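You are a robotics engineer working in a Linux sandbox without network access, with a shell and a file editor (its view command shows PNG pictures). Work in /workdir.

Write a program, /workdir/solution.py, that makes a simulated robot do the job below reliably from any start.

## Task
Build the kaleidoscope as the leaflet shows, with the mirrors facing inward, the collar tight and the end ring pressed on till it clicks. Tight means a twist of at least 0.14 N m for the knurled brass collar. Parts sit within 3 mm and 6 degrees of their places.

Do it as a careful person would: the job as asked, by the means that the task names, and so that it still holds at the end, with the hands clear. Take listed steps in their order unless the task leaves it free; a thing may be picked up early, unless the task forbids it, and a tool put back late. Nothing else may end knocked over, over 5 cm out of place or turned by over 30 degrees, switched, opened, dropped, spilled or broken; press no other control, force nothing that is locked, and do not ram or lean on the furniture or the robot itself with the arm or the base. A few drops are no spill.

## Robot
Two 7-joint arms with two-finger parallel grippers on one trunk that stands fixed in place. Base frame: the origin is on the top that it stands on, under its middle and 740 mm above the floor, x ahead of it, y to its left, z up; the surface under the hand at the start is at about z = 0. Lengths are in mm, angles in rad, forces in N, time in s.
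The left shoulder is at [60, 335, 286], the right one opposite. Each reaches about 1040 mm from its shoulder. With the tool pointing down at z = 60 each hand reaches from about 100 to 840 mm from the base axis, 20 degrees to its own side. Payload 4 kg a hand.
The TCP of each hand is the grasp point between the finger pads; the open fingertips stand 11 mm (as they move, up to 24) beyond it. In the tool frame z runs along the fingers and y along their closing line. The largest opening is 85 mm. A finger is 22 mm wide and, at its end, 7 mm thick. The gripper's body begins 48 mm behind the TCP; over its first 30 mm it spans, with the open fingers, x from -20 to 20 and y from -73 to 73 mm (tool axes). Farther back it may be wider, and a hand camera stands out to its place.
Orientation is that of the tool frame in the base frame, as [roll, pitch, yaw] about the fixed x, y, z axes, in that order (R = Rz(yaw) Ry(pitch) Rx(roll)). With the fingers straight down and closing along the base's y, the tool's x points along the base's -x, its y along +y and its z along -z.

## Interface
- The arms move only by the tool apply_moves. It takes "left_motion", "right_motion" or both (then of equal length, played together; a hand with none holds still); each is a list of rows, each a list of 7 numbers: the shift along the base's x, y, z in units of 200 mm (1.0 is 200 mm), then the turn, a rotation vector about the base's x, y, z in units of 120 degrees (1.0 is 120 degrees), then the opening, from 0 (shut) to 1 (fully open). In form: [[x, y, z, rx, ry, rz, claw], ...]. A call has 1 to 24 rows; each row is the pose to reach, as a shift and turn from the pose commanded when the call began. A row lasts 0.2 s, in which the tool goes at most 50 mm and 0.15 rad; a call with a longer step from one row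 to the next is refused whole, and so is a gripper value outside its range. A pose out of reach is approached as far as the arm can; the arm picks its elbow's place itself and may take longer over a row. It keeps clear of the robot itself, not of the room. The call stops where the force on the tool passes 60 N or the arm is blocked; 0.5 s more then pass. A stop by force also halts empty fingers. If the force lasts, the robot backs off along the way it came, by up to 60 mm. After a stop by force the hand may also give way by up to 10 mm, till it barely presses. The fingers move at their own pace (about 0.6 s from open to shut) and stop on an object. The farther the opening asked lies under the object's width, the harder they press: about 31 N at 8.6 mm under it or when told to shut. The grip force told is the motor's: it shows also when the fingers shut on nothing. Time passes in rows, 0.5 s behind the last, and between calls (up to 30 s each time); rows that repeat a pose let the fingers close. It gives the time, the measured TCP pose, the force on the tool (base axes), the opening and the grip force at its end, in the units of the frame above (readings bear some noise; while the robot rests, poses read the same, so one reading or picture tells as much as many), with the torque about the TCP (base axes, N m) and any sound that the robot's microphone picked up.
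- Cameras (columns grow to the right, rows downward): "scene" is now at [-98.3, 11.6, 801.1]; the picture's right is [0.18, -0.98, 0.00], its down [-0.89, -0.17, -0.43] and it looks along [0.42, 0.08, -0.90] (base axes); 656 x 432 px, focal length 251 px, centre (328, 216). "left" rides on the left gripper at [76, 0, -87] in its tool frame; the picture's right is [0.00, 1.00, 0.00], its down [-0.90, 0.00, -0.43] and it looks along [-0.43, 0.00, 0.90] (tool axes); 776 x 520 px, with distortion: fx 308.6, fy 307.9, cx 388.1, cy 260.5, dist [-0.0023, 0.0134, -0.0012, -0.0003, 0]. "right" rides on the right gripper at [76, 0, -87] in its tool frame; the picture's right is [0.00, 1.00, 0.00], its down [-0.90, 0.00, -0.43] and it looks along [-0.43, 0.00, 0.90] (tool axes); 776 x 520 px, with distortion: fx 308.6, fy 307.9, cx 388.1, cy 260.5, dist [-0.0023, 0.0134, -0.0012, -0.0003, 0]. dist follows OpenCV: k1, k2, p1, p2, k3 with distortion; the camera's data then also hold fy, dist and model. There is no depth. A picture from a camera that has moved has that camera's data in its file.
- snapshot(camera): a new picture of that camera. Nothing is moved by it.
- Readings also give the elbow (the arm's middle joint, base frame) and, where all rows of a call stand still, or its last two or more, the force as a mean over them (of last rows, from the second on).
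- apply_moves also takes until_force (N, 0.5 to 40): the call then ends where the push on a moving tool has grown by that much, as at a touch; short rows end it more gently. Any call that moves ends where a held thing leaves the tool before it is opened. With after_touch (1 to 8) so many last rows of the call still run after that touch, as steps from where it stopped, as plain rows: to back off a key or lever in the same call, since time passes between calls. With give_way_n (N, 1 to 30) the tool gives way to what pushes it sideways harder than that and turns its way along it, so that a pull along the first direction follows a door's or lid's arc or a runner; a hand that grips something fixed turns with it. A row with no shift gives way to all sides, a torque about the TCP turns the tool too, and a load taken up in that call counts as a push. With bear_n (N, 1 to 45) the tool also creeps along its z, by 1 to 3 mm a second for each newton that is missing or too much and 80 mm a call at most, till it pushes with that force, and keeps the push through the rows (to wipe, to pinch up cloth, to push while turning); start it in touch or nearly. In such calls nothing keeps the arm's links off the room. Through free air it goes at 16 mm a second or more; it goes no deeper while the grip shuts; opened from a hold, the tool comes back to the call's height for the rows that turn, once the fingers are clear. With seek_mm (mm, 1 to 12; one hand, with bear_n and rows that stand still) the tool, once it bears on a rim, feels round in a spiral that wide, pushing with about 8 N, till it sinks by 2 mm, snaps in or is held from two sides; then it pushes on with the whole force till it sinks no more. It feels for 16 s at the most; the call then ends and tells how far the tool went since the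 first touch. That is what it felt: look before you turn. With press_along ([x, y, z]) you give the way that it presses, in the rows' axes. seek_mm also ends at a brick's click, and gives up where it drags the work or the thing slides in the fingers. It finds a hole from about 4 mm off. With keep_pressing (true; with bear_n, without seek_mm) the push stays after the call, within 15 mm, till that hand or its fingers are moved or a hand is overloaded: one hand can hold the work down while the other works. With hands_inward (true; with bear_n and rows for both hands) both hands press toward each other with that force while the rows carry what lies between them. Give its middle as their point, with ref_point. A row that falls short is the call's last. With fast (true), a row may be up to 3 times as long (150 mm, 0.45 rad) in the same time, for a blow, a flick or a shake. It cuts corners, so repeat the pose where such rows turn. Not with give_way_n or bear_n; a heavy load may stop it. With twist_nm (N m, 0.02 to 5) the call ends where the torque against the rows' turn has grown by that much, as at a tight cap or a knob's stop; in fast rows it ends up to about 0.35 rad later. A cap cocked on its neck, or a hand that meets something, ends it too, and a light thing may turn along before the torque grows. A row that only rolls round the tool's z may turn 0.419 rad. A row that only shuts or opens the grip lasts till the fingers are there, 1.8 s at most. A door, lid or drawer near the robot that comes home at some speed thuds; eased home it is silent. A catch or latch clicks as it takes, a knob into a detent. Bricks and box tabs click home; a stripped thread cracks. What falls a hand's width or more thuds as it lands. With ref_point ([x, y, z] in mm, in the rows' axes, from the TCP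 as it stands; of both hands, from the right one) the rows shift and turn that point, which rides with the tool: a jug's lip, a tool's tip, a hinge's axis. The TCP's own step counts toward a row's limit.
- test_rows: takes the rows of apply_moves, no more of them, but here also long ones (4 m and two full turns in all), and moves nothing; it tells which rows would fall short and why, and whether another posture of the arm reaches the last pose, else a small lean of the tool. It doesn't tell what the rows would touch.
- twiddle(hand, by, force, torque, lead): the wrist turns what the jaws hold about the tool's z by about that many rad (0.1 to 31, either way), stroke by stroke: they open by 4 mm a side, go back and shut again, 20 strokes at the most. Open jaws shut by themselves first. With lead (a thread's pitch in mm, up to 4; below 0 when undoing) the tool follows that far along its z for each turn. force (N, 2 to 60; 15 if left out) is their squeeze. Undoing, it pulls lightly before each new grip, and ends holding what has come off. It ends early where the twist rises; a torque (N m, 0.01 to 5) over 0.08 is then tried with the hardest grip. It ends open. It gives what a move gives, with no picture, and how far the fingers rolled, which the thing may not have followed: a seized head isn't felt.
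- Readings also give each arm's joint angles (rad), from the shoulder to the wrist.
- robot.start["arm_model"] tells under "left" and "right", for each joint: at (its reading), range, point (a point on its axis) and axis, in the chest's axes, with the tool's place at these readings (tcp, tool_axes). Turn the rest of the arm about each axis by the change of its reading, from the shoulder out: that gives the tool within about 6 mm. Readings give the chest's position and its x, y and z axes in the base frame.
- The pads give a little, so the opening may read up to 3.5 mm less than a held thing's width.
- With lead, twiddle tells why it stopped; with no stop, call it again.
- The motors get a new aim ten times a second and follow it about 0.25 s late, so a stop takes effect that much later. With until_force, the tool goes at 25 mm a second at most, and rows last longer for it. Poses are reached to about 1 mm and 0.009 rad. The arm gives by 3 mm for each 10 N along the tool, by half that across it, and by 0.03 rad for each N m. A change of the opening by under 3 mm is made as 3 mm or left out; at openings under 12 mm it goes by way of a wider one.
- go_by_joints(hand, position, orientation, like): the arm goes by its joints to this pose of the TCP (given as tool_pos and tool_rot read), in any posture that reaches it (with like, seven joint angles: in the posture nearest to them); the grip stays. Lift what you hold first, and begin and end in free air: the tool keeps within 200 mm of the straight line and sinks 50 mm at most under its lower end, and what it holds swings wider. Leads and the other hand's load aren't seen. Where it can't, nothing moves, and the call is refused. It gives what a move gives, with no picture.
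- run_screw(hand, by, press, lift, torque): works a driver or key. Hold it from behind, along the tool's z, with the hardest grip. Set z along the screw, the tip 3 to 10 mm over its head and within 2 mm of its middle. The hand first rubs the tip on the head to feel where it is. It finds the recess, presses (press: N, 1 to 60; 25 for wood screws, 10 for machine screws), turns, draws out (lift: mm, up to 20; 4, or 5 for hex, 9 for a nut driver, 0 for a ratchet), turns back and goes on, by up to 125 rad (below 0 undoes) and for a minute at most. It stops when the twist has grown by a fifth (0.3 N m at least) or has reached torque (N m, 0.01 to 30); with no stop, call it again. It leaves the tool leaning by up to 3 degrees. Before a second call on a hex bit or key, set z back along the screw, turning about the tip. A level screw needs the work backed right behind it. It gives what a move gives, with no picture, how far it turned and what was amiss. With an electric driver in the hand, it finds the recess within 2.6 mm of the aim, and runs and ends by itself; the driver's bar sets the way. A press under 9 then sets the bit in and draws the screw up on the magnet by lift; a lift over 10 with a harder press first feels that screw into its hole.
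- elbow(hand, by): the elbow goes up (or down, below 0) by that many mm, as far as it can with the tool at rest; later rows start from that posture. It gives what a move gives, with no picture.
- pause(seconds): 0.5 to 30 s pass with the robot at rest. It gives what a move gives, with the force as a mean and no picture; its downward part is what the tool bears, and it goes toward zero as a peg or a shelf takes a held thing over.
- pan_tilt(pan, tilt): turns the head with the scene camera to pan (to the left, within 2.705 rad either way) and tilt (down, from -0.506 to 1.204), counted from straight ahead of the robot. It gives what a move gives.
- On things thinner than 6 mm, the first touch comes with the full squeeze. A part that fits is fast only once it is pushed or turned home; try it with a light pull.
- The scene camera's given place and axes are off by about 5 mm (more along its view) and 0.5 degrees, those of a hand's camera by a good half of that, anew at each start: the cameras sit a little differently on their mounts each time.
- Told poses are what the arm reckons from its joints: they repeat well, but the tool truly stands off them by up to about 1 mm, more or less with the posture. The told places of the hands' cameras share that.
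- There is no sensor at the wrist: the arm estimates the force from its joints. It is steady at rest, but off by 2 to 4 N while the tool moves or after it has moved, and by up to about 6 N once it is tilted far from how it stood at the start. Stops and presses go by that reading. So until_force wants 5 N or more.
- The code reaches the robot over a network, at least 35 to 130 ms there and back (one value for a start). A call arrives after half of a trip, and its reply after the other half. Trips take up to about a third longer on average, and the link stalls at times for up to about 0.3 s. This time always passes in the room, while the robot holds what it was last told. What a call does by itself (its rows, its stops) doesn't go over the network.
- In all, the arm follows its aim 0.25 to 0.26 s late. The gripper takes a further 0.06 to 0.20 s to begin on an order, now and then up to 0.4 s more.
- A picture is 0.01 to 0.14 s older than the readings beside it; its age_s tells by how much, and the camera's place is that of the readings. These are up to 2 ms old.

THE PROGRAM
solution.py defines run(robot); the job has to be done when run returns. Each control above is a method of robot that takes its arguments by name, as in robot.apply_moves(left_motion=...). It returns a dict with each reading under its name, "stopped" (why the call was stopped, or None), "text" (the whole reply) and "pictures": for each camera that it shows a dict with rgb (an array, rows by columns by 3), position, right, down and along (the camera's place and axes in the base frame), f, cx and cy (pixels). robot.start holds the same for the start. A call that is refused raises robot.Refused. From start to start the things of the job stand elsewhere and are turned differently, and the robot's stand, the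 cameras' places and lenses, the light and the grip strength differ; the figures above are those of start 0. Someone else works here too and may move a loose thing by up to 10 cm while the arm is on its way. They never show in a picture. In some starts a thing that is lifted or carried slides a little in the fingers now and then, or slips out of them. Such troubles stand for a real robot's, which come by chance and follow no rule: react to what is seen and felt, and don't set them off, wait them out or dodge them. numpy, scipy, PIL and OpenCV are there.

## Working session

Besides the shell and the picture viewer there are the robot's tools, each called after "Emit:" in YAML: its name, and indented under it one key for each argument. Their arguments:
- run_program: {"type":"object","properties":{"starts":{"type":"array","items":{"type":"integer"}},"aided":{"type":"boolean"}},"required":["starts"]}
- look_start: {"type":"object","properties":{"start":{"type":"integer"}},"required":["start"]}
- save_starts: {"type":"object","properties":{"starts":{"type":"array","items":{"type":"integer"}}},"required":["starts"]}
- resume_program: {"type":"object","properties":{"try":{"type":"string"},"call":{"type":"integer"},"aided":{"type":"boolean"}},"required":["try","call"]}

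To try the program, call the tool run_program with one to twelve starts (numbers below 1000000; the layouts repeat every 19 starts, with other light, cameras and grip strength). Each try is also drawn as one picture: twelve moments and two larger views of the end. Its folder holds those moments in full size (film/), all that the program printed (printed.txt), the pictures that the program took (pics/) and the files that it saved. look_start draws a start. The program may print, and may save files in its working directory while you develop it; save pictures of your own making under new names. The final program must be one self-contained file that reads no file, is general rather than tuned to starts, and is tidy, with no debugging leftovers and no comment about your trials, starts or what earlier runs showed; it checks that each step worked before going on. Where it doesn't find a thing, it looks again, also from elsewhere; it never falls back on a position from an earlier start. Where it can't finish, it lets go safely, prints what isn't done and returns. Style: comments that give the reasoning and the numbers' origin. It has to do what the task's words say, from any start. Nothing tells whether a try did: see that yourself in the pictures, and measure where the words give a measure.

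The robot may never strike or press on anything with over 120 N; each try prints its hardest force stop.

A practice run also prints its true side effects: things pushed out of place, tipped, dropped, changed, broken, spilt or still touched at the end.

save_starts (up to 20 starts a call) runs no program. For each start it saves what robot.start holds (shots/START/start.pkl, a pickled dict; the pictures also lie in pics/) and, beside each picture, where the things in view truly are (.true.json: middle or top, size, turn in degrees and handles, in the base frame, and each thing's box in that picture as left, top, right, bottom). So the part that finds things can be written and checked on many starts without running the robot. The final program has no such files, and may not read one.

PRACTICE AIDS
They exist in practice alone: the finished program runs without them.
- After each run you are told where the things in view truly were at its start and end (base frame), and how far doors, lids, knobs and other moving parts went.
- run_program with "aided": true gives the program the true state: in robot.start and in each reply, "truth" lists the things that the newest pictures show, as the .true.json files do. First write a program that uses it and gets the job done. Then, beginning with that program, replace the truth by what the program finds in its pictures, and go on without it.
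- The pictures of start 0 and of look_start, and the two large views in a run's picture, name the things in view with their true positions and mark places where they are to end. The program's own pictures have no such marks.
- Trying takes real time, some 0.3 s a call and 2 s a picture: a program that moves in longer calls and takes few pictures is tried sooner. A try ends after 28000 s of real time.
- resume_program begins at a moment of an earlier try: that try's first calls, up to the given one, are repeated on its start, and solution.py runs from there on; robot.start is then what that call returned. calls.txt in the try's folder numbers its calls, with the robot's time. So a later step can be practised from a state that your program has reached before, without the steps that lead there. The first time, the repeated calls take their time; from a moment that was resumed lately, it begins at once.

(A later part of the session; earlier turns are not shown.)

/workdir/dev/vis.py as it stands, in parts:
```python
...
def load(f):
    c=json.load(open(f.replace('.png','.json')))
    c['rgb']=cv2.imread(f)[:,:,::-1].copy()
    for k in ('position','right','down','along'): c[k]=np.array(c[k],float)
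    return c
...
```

View /workdir/pics/a.png

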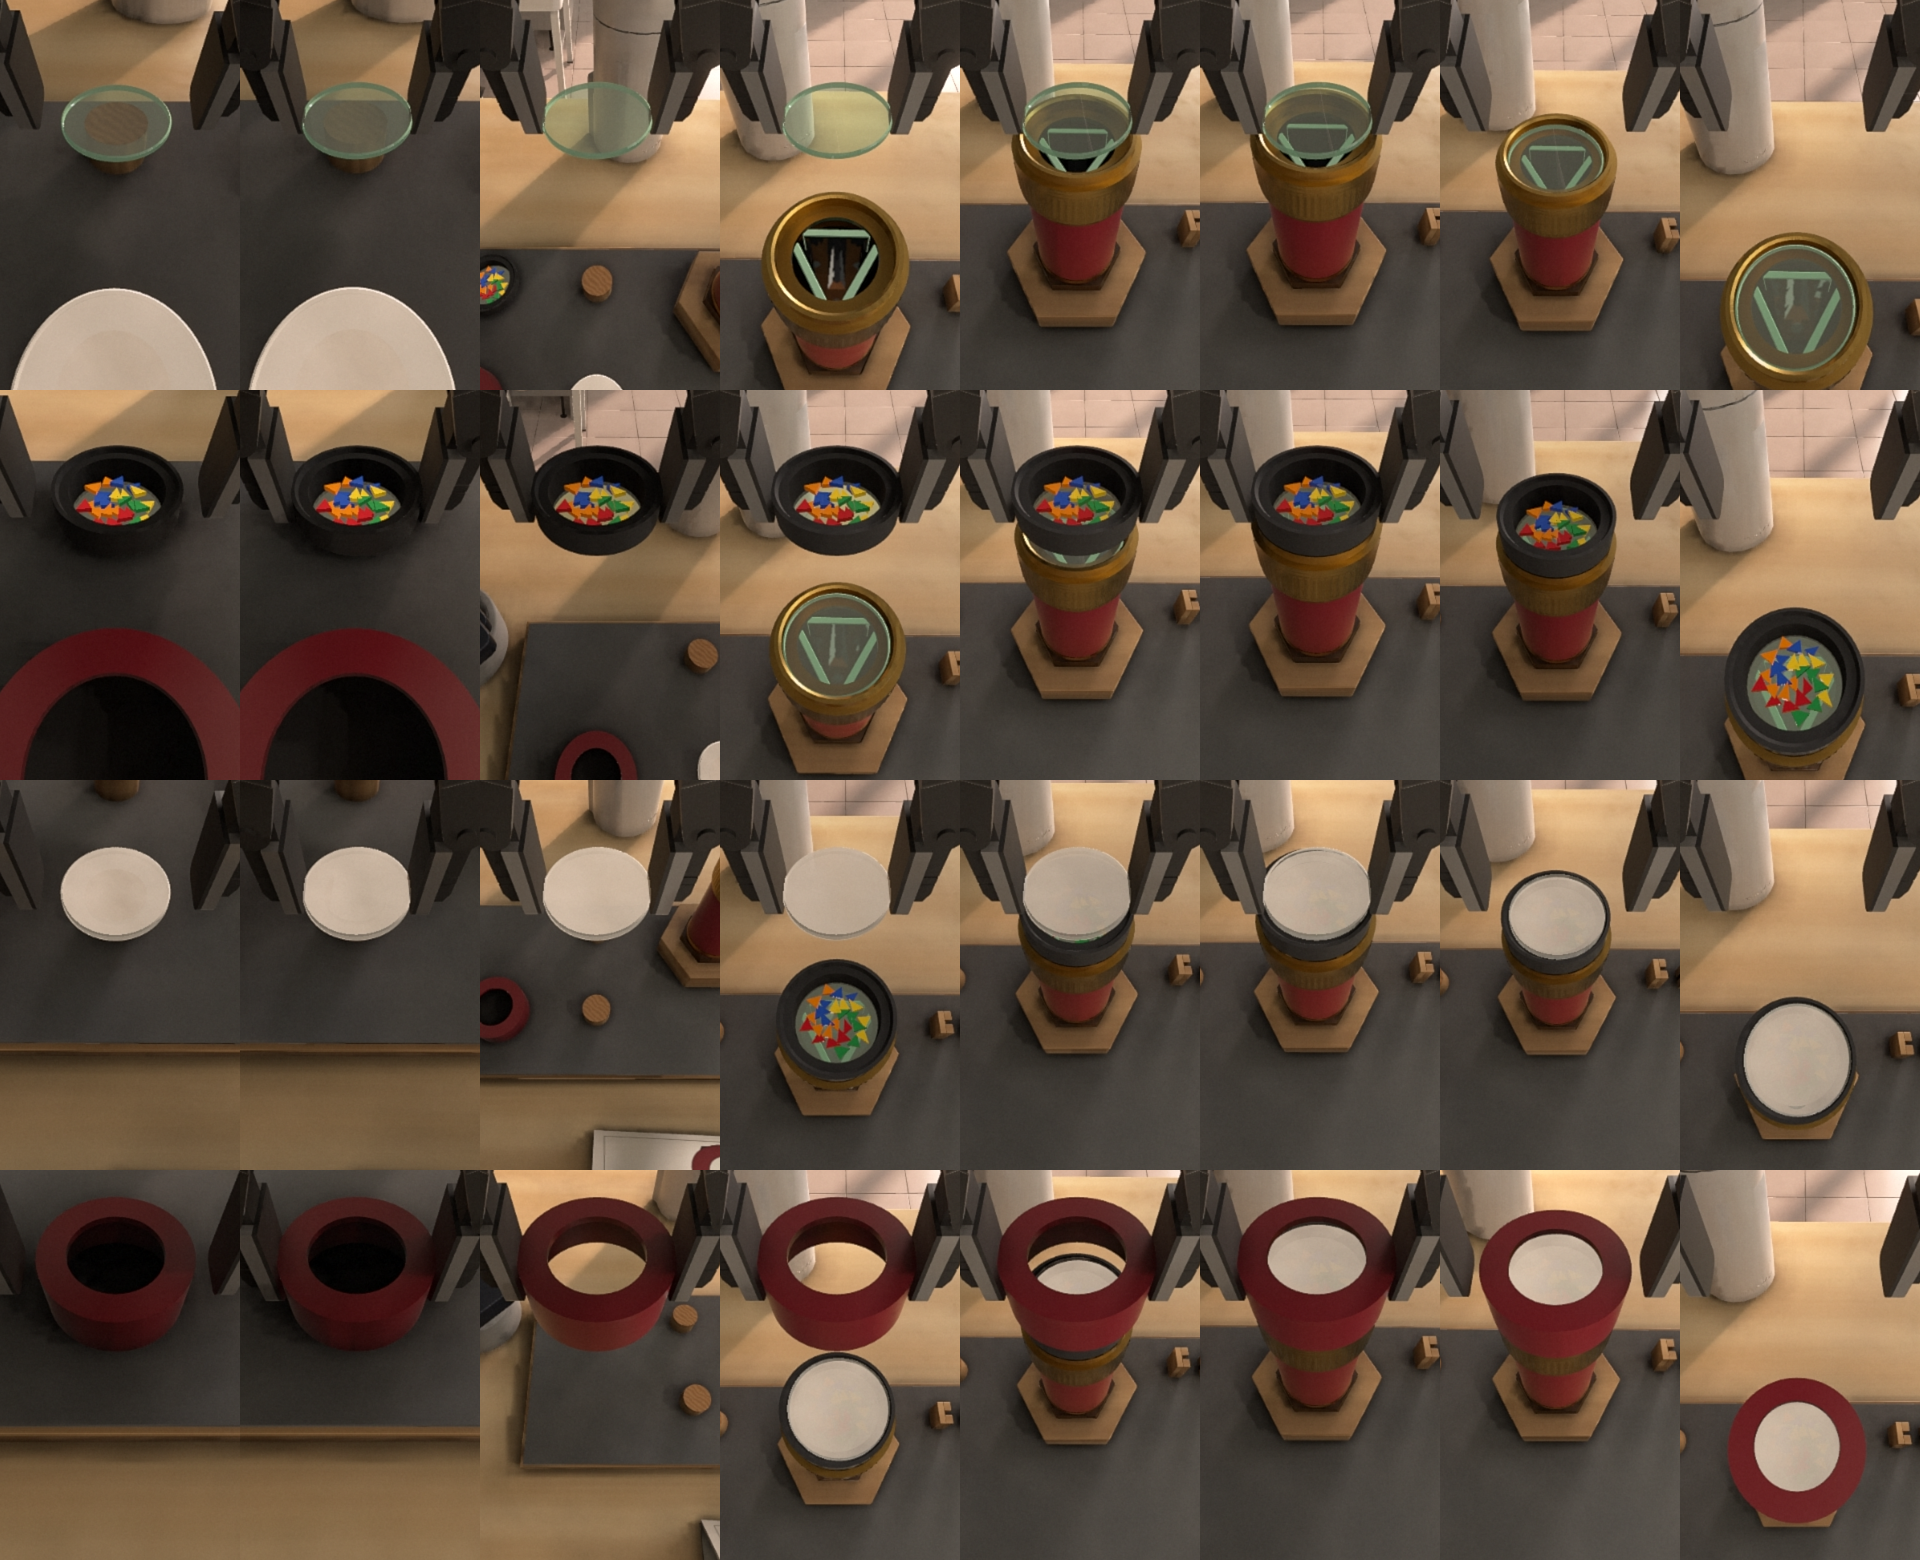

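```bash
cd /workdir; ls; ls runs; cat dev/lib1.py; cat dev/lib2.py
```

```text
dev
pics
runs
shots
solution.py
start0
t1.py
t2.py
t3.py
002_start0
003_start0
004_start0
005_start0
006_start0
007_start0
008_start0
009_start0
010_start0
011_start0
012_start0
013_start0
014_start0
015_start0
016_start0
import numpy as np, cv2, pickle
from scipy.spatial.transform import Rotation as Rot
np.set_printoptions(precision=2,suppress=True,linewidth=170)
def rz(a): return Rot.from_euler('z',a,degrees=True).as_matrix()
def tool(az,tilt=0):
    return rz(az)@Rot.from_euler('y',-tilt,degrees=True).as_matrix()@np.diag([-1.,1,-1])
def tip(w): return 10.5+np.sqrt(57.1**2-(w/2-5)**2)-43
KNOWN=None
class Arm:
    def __init__(s,robot,hand):
        s.r=robot;s.h=hand;s.last=robot.start;s.claw=min(1,s.last[hand+'_grip_width']/85)
        if s.last[hand+'_grip_force']>10: s.claw=0
        s.base=np.array([60,330 if hand=='left' else -330])
    @property
    def p(s): return np.array(s.last[s.h+'_tool_pos'],float)
    @property
    def R(s): return Rot.from_euler('xyz',s.last[s.h+'_tool_rot']).as_matrix()
    @property
    def F(s): return np.array(s.last[s.h+'_force'],float)
    @property
    def w(s): return s.last[s.h+'_grip_width']
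    @property
    def az(s):
        y=s.R[:,1];return np.degrees(np.arctan2(y[1],y[0]))-90
    def rel(s,p,az):
        d=np.array(p[:2])-s.base
        return (az-np.degrees(np.arctan2(d[1],d[0])))%360
    def show(s,tag='',q=False):
        L=s.last;h=s.h
        ex=[l for l in L['text'].split('\n') if not l.startswith(('left_','right_','chest','head','time_s','left joints','right joints'))]
        print(tag,'t',L['time_s'],'p',s.p,'z',s.R[:2,2]*1000,'az %.2f'%s.az,'F',L[h+'_force'],'M',L[h+'_moment'],'w',L[h+'_grip_width'],L[h+'_grip_force'],*(['q',L[h+'_joint angles']] if q else []),*ex)
    def rows(s,rows,**kw):
        s.last=s.r.apply_moves(**{s.h+'_motion':[[float(x) for x in r] for r in rows]},**kw)
        return s.last
    def step(s,d=(0,0,0),w=(0,0,0),n=None,hold=1,mm=None,**kw):
        if mm is not None: s.claw=min(1,mm/85)
        d=np.array(d,float);w=np.array(w,float)
        n=n or max(1,int(np.ceil(max(np.linalg.norm(d)/30,np.linalg.norm(w)/.12))))
        rows=[[*(d*i/n/200),*(w*i/n/np.radians(120)),s.claw] for i in range(1,n+1)]
        return s.rows(rows+[rows[-1]]*hold,**kw)
    def go(s,p,az=None,tilt=0,mm=None,fine=0):
        if mm is not None: s.claw=min(1,mm/85)
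        p=np.array(p,float)
        az=s.az if az is None else az
        p0,R0,a0=s.p,s.R,s.az
        q7=s.last[s.h+'_joint angles'][6]
        r0=s.rel(p0,a0); nat=180-np.degrees(q7)
        r0+=360*round((nat-r0)/360)
        d0,d1=p0[:2]-s.base,p[:2]-s.base
        da=s.rel(p,az)-r0+((np.degrees(np.arctan2(d1[1],d1[0])-np.arctan2(d0[1],d0[0]))+180)%360-180)
        if abs((az-a0+180)%360-180)<20: da=(az-a0+180)%360-180
        e=Rot.from_matrix((rz(da)@R0).T@tool(az,tilt)).as_rotvec()
        n=max(1,int(np.ceil(max(np.linalg.norm(p-p0)/40,(abs(np.radians(da))+np.linalg.norm(e))/.13))))
        path=[(p0+(p-p0)*i/n,rz(da*i/n)@R0@Rot.from_rotvec(e*i/n).as_matrix()) for i in range(n+1)]
        k=0
        while k<n:
            m=min(n-k,20);a,A=path[k]
            rows=[[*((b-a)/200),*(Rot.from_matrix(B@A.T).as_rotvec()/np.radians(120)),s.claw] for b,B in path[k+1:k+m+1]]
            k+=m
            s.rows(rows+[rows[-1]]*(k==n))
            if s.last['stopped']: print('STOP',s.last['stopped']);return
        for i in range(fine):
            d=p-s.p;w=Rot.from_matrix(tool(az,tilt)@s.R.T).as_rotvec()
            print('   err',d,w*1000)
            if np.abs(d).max()<.15 and np.abs(w).max()<.0012: break
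            s.step(d,w,hold=1)
    def snap(s,cam=None):
        r=s.r.snapshot(camera=cam or s.h)
        return r['pictures'][cam or s.h]
    def fine(s,p,az,tilt=0,n=4,up=3.,say=False):
        p=np.array(p,float)
        for i in range(n):
            d=p-s.p;w=Rot.from_matrix(tool(az,tilt)@s.R.T).as_rotvec()
            if say: print('   err',d,w*1000)
            if i and np.abs(d).max()<.15 and np.abs(w).max()<.0015: break
            W=list(w/np.radians(120))
            s.rows([[*((d+[0,0,k])/200),*W,s.claw] for k in (up,0,0)])
    def level(s,R,tol=.003,n=12):
        tot=np.zeros(3);offs=[]
        for i in range(n):
            e=Rot.from_matrix(R@s.R.T).as_rotvec()
            if np.abs(e).max()<tol: break
            offs.append(e+tot);want=np.mean(offs,0);d=np.where(abs(e)<tol,0,want-tot);tot=tot+d
            h=np.where(abs(e)<tol,0,RNG.choice([-1,1],3)*RNG.uniform(.012,.025,3))
            s.rows([[0,0,0,*(x/np.radians(120)),s.claw] for x in (d+h,d,d)])
        print('  level',i,e*1000)
    def settle(s,target,f=np.zeros(3),tol=(.3,.13,.6),n=25):
        tot=np.zeros(3);offs=[]
        for i in range(n):
            e=np.array(target)-s.p-s.R@f
            if (np.abs(s.R.T@e)<tol).all(): break
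            offs.append(e+tot);want=np.mean(offs,0);d=want-tot
            h=RNG.choice([-1,1],3)*RNG.uniform(1.2,2.6,3);h[2]=abs(h[2])
            if abs(e[2])<tol[2]: d[2]=h[2]=0
            tot=tot+d
            s.rows([[*(x/200),0,0,0,s.claw] for x in (d+h,d,d)])
        print('  settle',i,s.R.T@e)
RNG=np.random.default_rng(0)
from scipy.optimize import least_squares
from scipy.ndimage import gaussian_filter1d
class View:
    def __init__(s,pic,mount=np.zeros(6)):
        s.pic=pic; s.rgb=pic['rgb'].astype(np.float32)
        u,_,v=np.linalg.svd(np.array([pic['right'],pic['down'],pic['along']],float).T)
        s.R0=u@v; s.p0=np.array(pic['position'],float)
        s.K=np.array([[pic['f'],0,pic['cx']],[0,pic.get('fy',pic['f']),pic['cy']],[0,0,1.]])
        s.dist=np.array(pic.get('dist',[0]*5),float)
        s.mount(mount)
    def mount(s,m):
        s.p=s.p0+s.R0@m[:3]; s.R=s.R0@Rot.from_rotvec(m[3:]).as_matrix(); return s
    def px(s,P):
        d=(np.asarray(P,float)-s.p)@s.R
        x,y=d[...,0]/d[...,2],d[...,1]/d[...,2]
        k1,k2,p1,p2,k3=s.dist;r=x*x+y*y;g=1+r*(k1+r*(k2+r*k3))
        x,y=x*g+2*p1*x*y+p2*(r+2*x*x),y*g+p1*(r+2*y*y)+2*p2*x*y
        return np.stack([s.K[0,2]+s.K[0,0]*x,s.K[1,2]+s.K[1,1]*y],-1)
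    def at(s,P):
        uv=s.px(P).astype(np.float32)
        return cv2.remap(s.rgb,uv[...,0],uv[...,1],cv2.INTER_CUBIC)
    def local(s,P):
        d=(np.asarray(P,float)-s.p)@s.R
        return d/d[...,2:]
    def plane(s,rays,z):
        d=rays@s.R.T
        return s.p+d*((z-s.p[2])/d[...,2:])
def edges(v,P,N,span,weight,blur=.25):
    t=np.arange(-span-.5,span+.5001,.1)
    pr=v.at(P[:,None]+N[:,None]*t[:,None])@np.array(weight,np.float32)
    g=gaussian_filter1d(pr,blur/.1,axis=1,order=1,mode='nearest')*10
    k=np.argmax(g[:,5:-5],1)+5;i=np.arange(len(P))
    a,b,c=g[i,k-1],g[i,k],g[i,k+1]
    return t[k]+.1*np.clip(.5*(a-c)/np.minimum(a-2*b+c,-1e-6),-1,1),b
def circle(v,c,r,weight,spans=(3,1.2,.8),n=90):
    a=np.arange(n)*2*np.pi/n;N=np.c_[np.cos(a),np.sin(a),0*a];c=np.array(c,float)
    for span in spans:
        P=c+r*N;t,g=edges(v,P,N,span,weight)
        A=np.c_[N[:,:2],np.ones(n)];w0=(g>.25*np.percentile(g,70))*1.;w=w0
        for sc in (2,1,.5,.3,.2,.2):
            x=np.linalg.lstsq(A*w[:,None],t*w,rcond=None)[0];e=t-A@x
            w=w0/np.sqrt(1+(e/sc)**4)
        c=c+[*x[:2],0];r+=x[2]
    ok=(abs(e)<.3)&(w0>0)
    return c,r,ok.mean(),v.local((P+N*t[:,None])[ok])
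BRASS=(1,.6,-.6)
GREEN=(0,1,0)
def calibrate(views,c,z=142.):
    obs=[circle(v,c,21.5,BRASS) for v in views]
    for o in obs: print('  rim',o[0],'%.2f %.2f'%o[1:3])
    def res(x):
        out=[]
        for v,o in zip(views,obs):
            q=v.mount(x[:6]).plane(o[3],x[8])
            out.append(np.linalg.norm(q[:,:2]-x[6:8],axis=1)-x[9])
        return np.concatenate(out+[x[:3]/3,x[3:6]/.005,[(x[8]-z)/.7]])
    x=least_squares(res,[0]*6+[*c[:2],z,21.5],x_scale=[1]*3+[.01]*3+[1]*4).x
    res(x)
    print('mount',x[:3],x[3:6]*1000,'barrel',x[6:])
    for v in views: print('  ->',circle(v,x[6:9],x[9],BRASS)[:2])
    return x[:6],x[6:9],x[9]
def foot(v,p,R,zf,x0=14.):
    """near lower corner of the mirror's edge; zf: its tool z"""
    ex,ey,ez=R.T
    zs=np.arange(zf-45,zf-6,2.)
    P=p+x0*ex+zs[:,None]*ez;N=np.tile(ey,(len(P),1))
    a,_=edges(v,P-1.5*ey,N,2.5,GREEN,.4);b,_=edges(v,P+1.5*ey,-N,2.5,GREEN,.4)
    y=(a-b)/2;wd=3-a-b
    k=np.polyfit(zs-zf,y,1)
    P=p+x0*ex+zf*ez+(k[1]+np.array([-.5,0,.5]))[:,None]*ey
    t,g=edges(v,P,np.tile(-ex,(3,1)),3,GREEN,.4)
    return np.array([x0-t.mean(),k[1],zf]),k[0],np.median(wd)
```

```bash
cd /workdir; cat dev/vis.py dev/mont.py; sed -n '/^def run/,$p' solution.py; cat shots/0/pics/000_scene.true.json | head -c 5000
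```

```text
import numpy as np,cv2,json
from scipy.spatial.transform import Rotation as Rot
np.set_printoptions(precision=2,suppress=True,linewidth=150)
def load(f):
    c=json.load(open(f.replace('.png','.json')))
    c['rgb']=cv2.imread(f)[:,:,::-1].copy()
    for k in ('position','right','down','along'): c[k]=np.array(c[k],float)
    return c
def proj(c,P):
    d=np.asarray(P,float)-c['position']
    z=d@c['along'];x=d@c['right']/z;y=d@c['down']/z
    if 'dist' in c:
        k1,k2,p1,p2,k3=c['dist'];r=x*x+y*y;g=1+k1*r+k2*r*r+k3*r**3
        x,y=x*g+2*p1*x*y+p2*(r+2*x*x),y*g+p1*(r+2*y*y)+2*p2*x*y
    return np.stack([c['cx']+c['f']*x,c['cy']+c.get('fy',c['f'])*y],-1)
def rect(c,o,ex,ey,half,res):
    # picture: right=ex, down=ey
    a=np.arange(-half[0],half[0]+1e-6,res);b=np.arange(-half[1],half[1]+1e-6,res)
    P=np.array(o)+a[None,:,None]*np.array(ex)+b[:,None,None]*np.array(ey)
    uv=proj(c,P).astype(np.float32)
    return cv2.remap(c['rgb'],uv[...,0],uv[...,1],cv2.INTER_CUBIC)
def grid(im,half,res,step=5):
    im=np.ascontiguousarray(im)
    for a in np.arange(-100,101,step):
        for b in np.arange(-100,101,step):
            cv2.circle(im,(int(round((a+half[0])/res)),int(round((b+half[1])/res))),2 if a==0 or b==0 else 1,(0,255,255),-1)
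    return im
def gam(im,g=.45,k=1): return (np.clip((im/255.*k),0,1)**g*255).astype(np.uint8)
def save(f,im): cv2.imwrite(f,im[:,:,::-1])
import sys,cv2,numpy as np,glob
# usage: mont.py out cols scale rot files...
out,cols,sc,rot=sys.argv[1],int(sys.argv[2]),float(sys.argv[3]),int(sys.argv[4])
ims=[]
for f in sys.argv[5:]:
    i=cv2.imread(f)
    if rot: i=cv2.rotate(i,cv2.ROTATE_180)
    i=cv2.resize(i,None,fx=sc,fy=sc,interpolation=cv2.INTER_CUBIC if sc>=1 else cv2.INTER_AREA)
    cv2.putText(i,'/'.join(f.split('/')[-3:]).replace('pics/','').replace('.png',''),(5,16),0,.5,(0,255,255),1)
    ims.append(i)
H=max(i.shape[0] for i in ims);W=max(i.shape[1] for i in ims)
ims=[np.pad(i,((0,H-i.shape[0]),(0,W-i.shape[1]),(0,0))) for i in ims]
while len(ims)%cols: ims.append(ims[0]*0)
cv2.imwrite(out,np.vstack([np.hstack(ims[i:i+cols]) for i in range(0,len(ims),cols)]))
def run(robot):
    A=Arm(robot,'left')
    yaw=-45
    B=np.array([276.33,219.,0])
    W=lambda x,y,z:B+rz(yaw)@[x,y,z]
    az=yaw+180
    A.go(W(0,0,240),A.az,mm=85)
    for name,x,y,zb,h,w,t,xc,d,seat in (('clear',-20,-115,38,1.5,44,14,4,2.4,165),('dish',-20,-210,20,11,50,10,0,5,165),('frost',70,-115,38,2,44,0,0,2.6,178),('ring',70,-210,20,16,57,0,0,9,178)):
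        R=tool(az,t);f=np.array([xc,0,tip(w)-d]);c=W(x,y,zb+h)
        A.go([*A.p[:2],240],az,t,mm=w+16);A.go([*(c-R@f)[:2],240],az,t)
        A.go(c-R@f+[0,0,35],az,t);A.snap();A.go(c-R@f,az,t);A.level(R);A.settle(c,f,tol=(.4,.4,.4));A.show('at',1);A.snap()
        A.step(mm=0,hold=1);A.show('grip');f=A.R.T@(c-A.p);f[1]=0;A.snap()
        A.step([0,0,20]);A.go([*A.p[:2],240],az,t);A.snap()
        top=W(0,0,seat+h)
        A.go([*(top-R@f)[:2],240],az,t);A.go(top-R@f+[0,0,22]+rz(az)@[45,0,0],az,t);A.snap()
        A.go(top-R@f+[0,0,8],az,t);A.level(R);A.settle(top+[0,0,5],f,tol=(.2,.2,.6));A.snap()
        A.step([0,0,-24],n=24,hold=0,until_force=5);A.show('down');print(name,'bottom at',(A.p+A.R@f)-[0,0,h]);A.snap()
        if name=='ring':
            for k in range(5):
                A.step([0,0,-2],n=2,hold=1);A.show('push')
                if A.F[2]>28: break
        A.step(mm=w+10,hold=1);A.show('open');A.step([0,0,15]);A.snap()
        A.go(top-R@f+[0,0,30]+rz(az)@[60,0,0],az,t);A.snap()
{"time_s": 0.0, "things": [{"name": "mirror strip", "centre": [424.0, 403.0, 81.0], "size": [28.0, 3.0, 122.0], "yaw": -135.0, "tilt": 0, "foot_top_z": [20.0, 142.0], "box": [240, 141, 252, 164]}, {"name": "mirror strip", "centre": [378.0, 357.0, 81.0], "size": [28.0, 3.0, 122.0], "yaw": -135.0, "tilt": 0, "foot_top_z": [20.0, 142.0], "box": [249, 154, 261, 177]}, {"name": "mirror strip", "centre": [332.0, 311.0, 81.0], "size": [28.0, 3.0, 122.0], "yaw": -135.0, "tilt": 0, "foot_top_z": [20.0, 142.0], "box": [258, 167, 270, 190]}, {"name": "clear round pane", "centre": [180.0, 152.0, 40.0], "size": [44.0, 44.0, 3.0], "yaw": -45.0, "tilt": 0, "foot_top_z": [38.0, 41.0], "box": [295, 229, 309, 242]}, {"name": "glass chip dish", "centre": [113.0, 85.0, 28.0], "size": [50.0, 50.0, 16.0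], "yaw": -45.0, "tilt": 0, "foot_top_z": [20.0, 37.0], "box": [310, 252, 327, 269]}, {"name": "frosted round pane", "centre": [244.0, 88.0, 40.0], "size": [44.0, 44.0, 4.0], "yaw": -45.0, "tilt": 0, "foot_top_z": [38.0, 42.0], "box": [319, 215, 332, 227]}, {"name": "knurled brass collar", "centre": [453.0, 283.0, 35.0], "size": [56.0, 56.0, 30.0], "yaw": -45.0, "tilt": 0, "foot_top_z": [20.0, 50.0], "box": [277, 155, 293, 171]}, {"name": "red end ring", "centre": [177.0, 21.0, 32.0], "size": [57.0, 57.0, 24.0], "yaw": -45.0, "tilt": 0, "foot_top_z": [20.0, 44.0], "box": [333, 235, 351, 255]}, {"name": "kaleidoscope barrel", "centre": [276.0, 219.0, 81.0], "size": [61.0, 53.0, 122.0], "yaw": -135.0, "tilt": 0, "foot_top_z": [20.0, 142.0], "box": [276, 183, 298, 213]}, {"name": "kaleidoscope leaflet", "centre": [534.0, 87.0, 133.0], "size": [420.0, 193.0, 265.0], "yaw": -137.0, "tilt": 0, "foot_top_z": [0.0, 265.0], "box": [293, 58, 404, 211]}]}
```

```bash
cd /workdir; python dev/mont.py /tmp/m.png 3 1 0 shots/{0,5,2,6,9,14}/pics/000_scene.png; python dev/mont.py /tmp/m2.png 3 0.8 1 runs/016_start0/pics/*_left.png 2>/dev/null; ls runs/016_start0/pics | head -80; cat runs/016_start0/printed.txt | head -60
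```

```text
304_left.json
304_left.png
307_left.json
307_left.png
309_left.json
309_left.png
312_left.json
312_left.png
315_left.json
315_left.png
328_left.json
328_left.png
330_left.json
330_left.png
333_left.json
333_left.png
335_left.json
335_left.png
339_left.json
339_left.png
343_left.json
343_left.png
346_left.json
346_left.png
349_left.json
349_left.png
352_left.json
352_left.png
357_left.json
357_left.png
359_left.json
359_left.png
362_left.json
362_left.png
364_left.json
364_left.png
368_left.json
368_left.png
375_left.json
375_left.png
377_left.json
377_left.png
380_left.json
380_left.png
383_left.json
383_left.png
386_left.json
386_left.png
388_left.json
388_left.png
391_left.json
391_left.png
393_left.json
393_left.png
397_left.json
397_left.png
401_left.json
401_left.png
403_left.json
403_left.png
406_left.json
406_left.png
409_left.json
409_left.png
422_left.json
422_left.png
425_left.json
425_left.png
433_left.json
433_left.png
435_left.json
435_left.png
  level 0 [-0.07 -2.26 -2.78]
  settle 1 [-0.26  0.04  0.38]
at t 432.1 p [181.8 151.   59.8] z [-173.73  170.66] az -224.84 F [0.0, 0.2, 0.7] M [0.09, -0.12, 0.01] w 60.4 0.0 q [0.461, 0.574, -0.614, 2.334, 0.452, 0.62, -0.658]
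grip t 434.0 p [182.1 151.1  59.3] z [-169.94  171.72] az -224.94 F [0.2, 0.1, 0.6] M [-0.11, -0.01, -0.03] w 43.9 30.7
  level 4 [ 0.57  2.75 -0.01]
  settle 6 [-0.03 -0.13  0.11]
down t 455.1 p [277.6 217.7 188.7] z [-168.4   170.51] az -225.00 F [1.5, -1.8, 1.2] M [0.31, 0.15, 0.07] w 43.9 30.8 stopped in row 6 (left hand): the force on the tool changed by as much as was asked; the commanded pose now lies on the row's line, as far along as the tool got
clear bottom at [276.67 218.67 167.4 ]
open t 456.4 p [277.7 217.7 188.6] z [-169.81  169.1 ] az -224.97 F [1.5, -1.8, 0.7] M [0.33, 0.15, 0.07] w 54.5 0.1
  level 2 [ 0.78 -1.44 -1.68]
  settle 0 [-0.12 -0.34 -0.22]
at t 467.1 p [115.5  82.4  46.5] z [-124.41  121.81] az -224.90 F [1.3, -1.9, -1.3] M [0.38, 0.21, -0.02] w 66.3 0.0 q [0.792, 0.616, -0.616, 2.311, 0.515, 0.518, -1.037]
grip t 469.1 p [115.5  82.5  46.5] z [-124.41  121.81] az -224.90 F [0.1, -1.2, 0.8] M [0.14, -0.07, 0.02] w 50.5 30.9
  level 0 [ 2.89 -0.72 -2.85]
  settle 3 [0.04 0.07 0.4 ]
down t 483.8 p [278.3 217.1 187.2] z [-124.54  120.28] az -224.84 F [-0.1, -1.2, 1.8] M [0.36, -0.14, 0.15] w 50.5 30.4 stopped in row 13 (left hand): the force on the tool changed by as much as was asked; the commanded pose now lies on the row's line, as far along as the tool got
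dish bottom at [276.3  219.03 160.7 ]
open t 485.1 p [278.3 217.1 187.2] z [-124.54  120.28] az -224.84 F [-0.1, -1.1, 1.1] M [0.35, -0.18, 0.16] w 60.4 0.1
  level 3 [ 0.28  2.54 -2.4 ]
  settle 1 [ 0.19  0.25 -0.01]
at t 498.3 p [244.5  88.5  59.4] z [ 2.54 -0.28] az -224.86 F [0.2, -1.6, 0.3] M [0.37, -0.01, 0.04] w 60.4 0.1 q [0.483, 0.548, -0.578, 2.286, 0.679, 0.475, -0.827]
grip t 500.3 p [244.5  88.5  59.6] z [ 2.54 -0.28] az -224.86 F [0.1, -1.6, 0.5] M [0.37, -0.02, 0.03] w 43.9 30.1
  level 0 [1.13 1.7  1.6 ]
  settle 1 [ 0.08 -0.16 -0.6 ]
down t 511.2 p [276.5 219.2 199.2] z [ 0.28 -2.54] az -225.09 F [1.3, -2.0, 1.9] M [0.32, 0.29, 0.04] w 43.9 30.9 stopped in row 9 (left hand): the force on the tool changed by as much as was asked; the commanded pose now lies on the row's line, as far along as the tool got
frost bottom at [276.64 219.02 177.6 ]
open t 512.6 p [276.5 219.2 199.1] z [ 0.28 -2.54] az -225.09 F [1.5, -2.3, 1.2] M [0.37, 0.3, 0.04] w 54.5 0.0
  level 1 [-1.84 -2.41  1.6 ]
  settle 0 [-0.3   0.32 -0.04]
at t 522.8 p [177.8  21.   46.5] z [-2.41  1.84] az -225.09 F [-0.2, -1.6, 0.4] M [0.24, -0.15, 0.03] w 73.6 0.1 q [0.702, 0.663, -0.696, 2.206, 0.833, 0.56, -1.246]
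grip t 524.8 p [177.8  21.   46.5] z [-2.41  1.84] az -225.09 F [0.3, -2.1, 0.8] M [0.36, -0.06, 0.03] w 57.1 30.9
  level 2 [ 0.42 -0.42 -1.4 ]
  settle 9 [ 0.18 -0.17 -0.1 ]
down t 551.9 p [276.7 218.7 187.8] z [-1.83  0.99] az -224.92 F [1.7, -1.0, 1.1] M [0.27, 0.09, 0.02] w 57.1 30.8 stopped in row 24 (left hand): the force on the tool changed by as much as was asked; the commanded pose now lies on the row's line, as far along as the tool got
ring bottom at [276.47 218.93 161.3 ]
push t 553.3 p [277.1 218.7 187.7] z [-1.83  0.99] az -224.92 F [0.6, 0.2, 7.2] M [0.2, 0.12, 0.02] w 57.1 30.3
push t 554.5 p [277.2 218.4 187.6] z [-0.29  2.54] az -224.98 F [0.7, 1.4, 13.4] M [0.25, 0.13, 0.03] w 57.1 30.6
push t 555.7 p [277.5 218.4 187.2] z [1.13 1.13] az -224.98 F [0.0, -0.5, 19.8] M [0.16, 0.29, 0.03] w 57.1 30.9
push t 556.9 p [277.1 218.1 185.8] z [1.12 1.13] az -224.92 F [-3.5, -0.7, 20.9] M [0.02, 0.01, -0.01] w 57.1 30.9 heard: snap
push t 558.1 p [277.3 217.9 184.3] z [-1.83  0.99] az -224.98 F [-3.9, -0.4, 21.9] M [0.15, 0.14, 0.12] w 57.1 30.4
open t 560.1 p [276.9 218.  184.3] z [-0.42 -0.42] az -224.98 F [1.0, -1.4, 0.5] M [0.23, 0.16, 0.03] w 67.7 0.1
```

View /tmp/m.png

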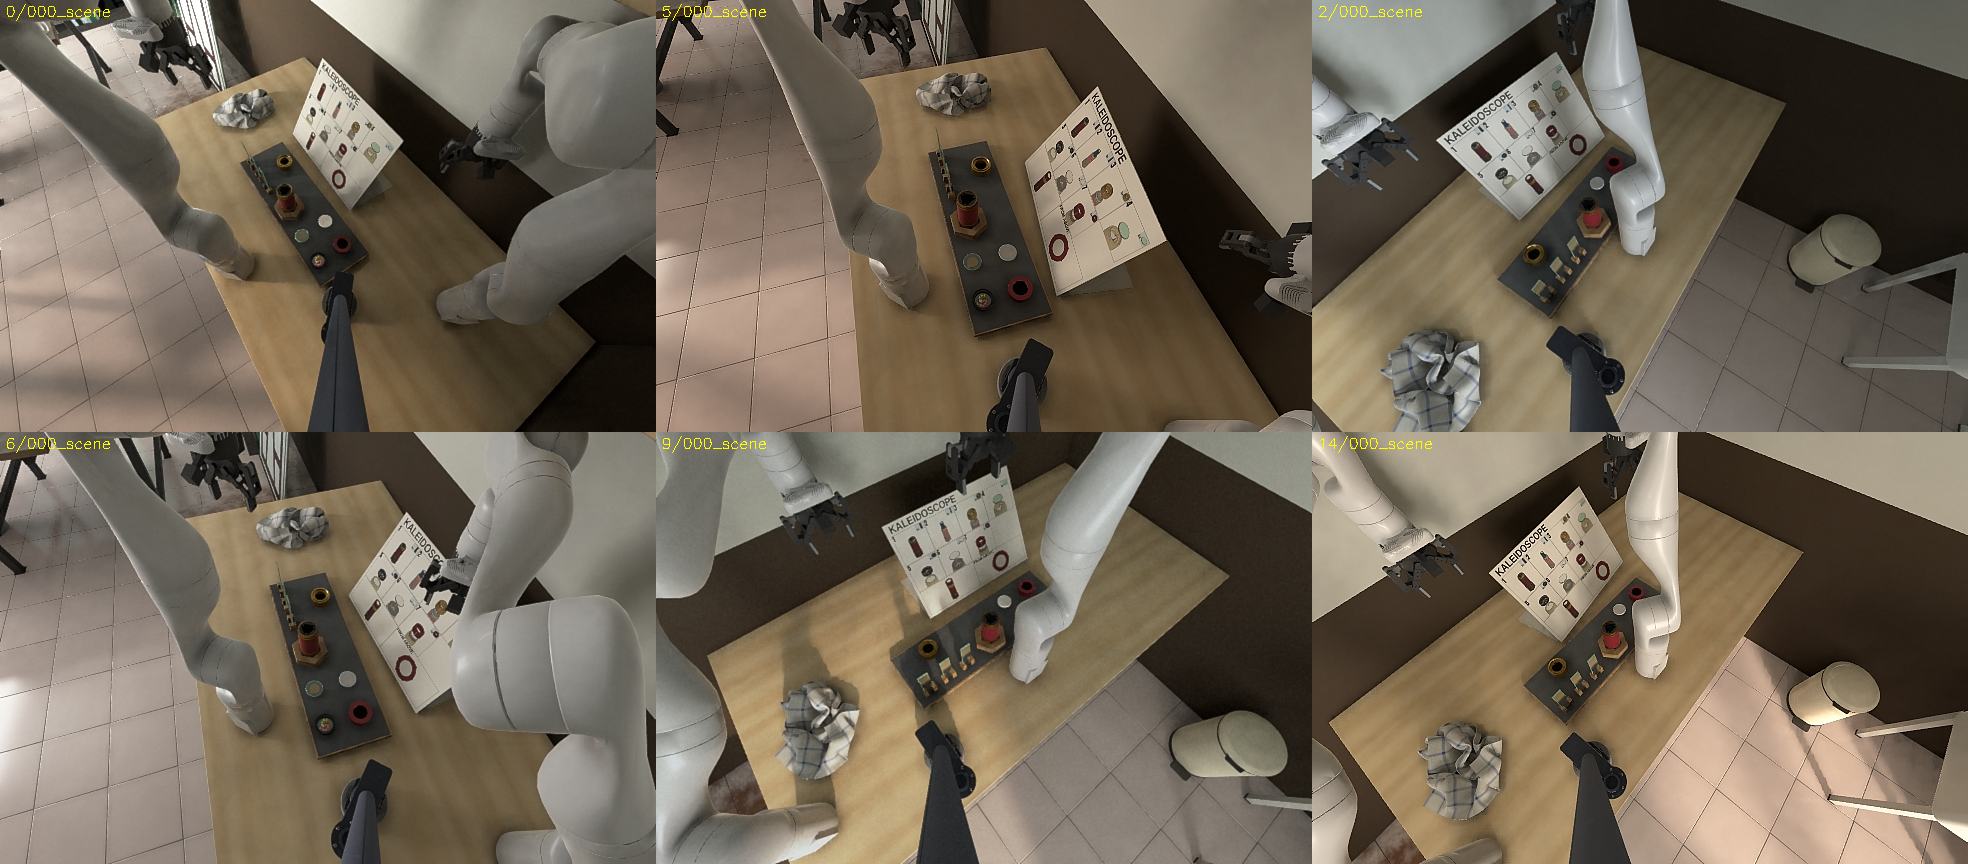

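```bash
cd /workdir; f=(runs/016_start0/pics/*_left.png); python dev/mont.py /tmp/m.png 3 0.8 1 ${f[@]:0:9}; python dev/mont.py /tmp/m2.png 3 0.8 1 ${f[@]:9:9};  python dev/mont.py /tmp/m3.png 3 0.8 1 ${f[@]:18:9}; python dev/mont.py /tmp/m4.png 3 0.8 1 ${f[@]:27:9}; python - <<'E'
import json,glob
for s in range(19):
    t=json.load(open(f'shots/{s}/pics/000_scene.true.json'))['things']
    print(s,[(x['name'][:8],x['centre'][:2],x['yaw']) for x in t if x['name'][:5] in('kalei',)], len(t))
E
```

```text
0 [('kaleidos', [276.0, 219.0], -135.0), ('kaleidos', [534.0, 87.0], -137.0)] 10
1 [('kaleidos', [514.0, 37.0], -144.0), ('kaleidos', [276.0, 219.0], -135.0)] 10
2 [('kaleidos', [483.0, -409.0], -94.0)] 7
3 [('kaleidos', [503.0, 54.0], -130.0), ('kaleidos', [276.0, 219.0], -135.0)] 10
4 [('kaleidos', [276.0, 219.0], -135.0), ('kaleidos', [301.0, 194.0], -135.0), ('kaleidos', [546.0, 98.0], -130.0)] 12
5 [('kaleidos', [440.0, 55.0], -144.0), ('kaleidos', [276.0, 290.0], -135.0)] 10
6 [('kaleidos', [462.0, 68.0], -130.0), ('kaleidos', [276.0, 290.0], -135.0), ('kaleidos', [300.0, 265.0], -135.0)] 11
7 [('kaleidos', [470.0, 24.0], -141.0), ('kaleidos', [276.0, 219.0], -135.0)] 10
8 [('kaleidos', [393.0, 52.0], -134.0), ('kaleidos', [276.0, 290.0], -135.0), ('kaleidos', [301.0, 265.0], -135.0)] 11
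9 [('kaleidos', [469.0, -410.0], -91.0), ('kaleidos', [190.0, -300.0], -90.0), ('kaleidos', [225.0, -300.0], -90.0)] 11
10 [('kaleidos', [537.0, 74.0], -128.0)] 9
11 [('kaleidos', [433.0, 39.0], -133.0), ('kaleidos', [276.0, 290.0], -135.0), ('kaleidos', [300.0, 265.0], -135.0)] 12
12 [('kaleidos', [473.0, 18.0], -141.0)] 9
13 [('kaleidos', [490.0, 38.0], -134.0), ('kaleidos', [276.0, 219.0], -135.0)] 10
14 [('kaleidos', [475.0, -394.0], -80.0)] 7
15 [('kaleidos', [487.0, -376.0], -91.0), ('kaleidos', [190.0, -300.0], -90.0), ('kaleidos', [225.0, -300.0], -90.0)] 10
16 [('kaleidos', [532.0, 101.0], -138.0), ('kaleidos', [276.0, 219.0], -135.0)] 10
17 [('kaleidos', [460.0, -415.0], -92.0), ('kaleidos', [190.0, -300.0], -90.0)] 10
18 [('kaleidos', [438.0, 63.0], -139.0), ('kaleidos', [276.0, 290.0], -135.0)] 10
```

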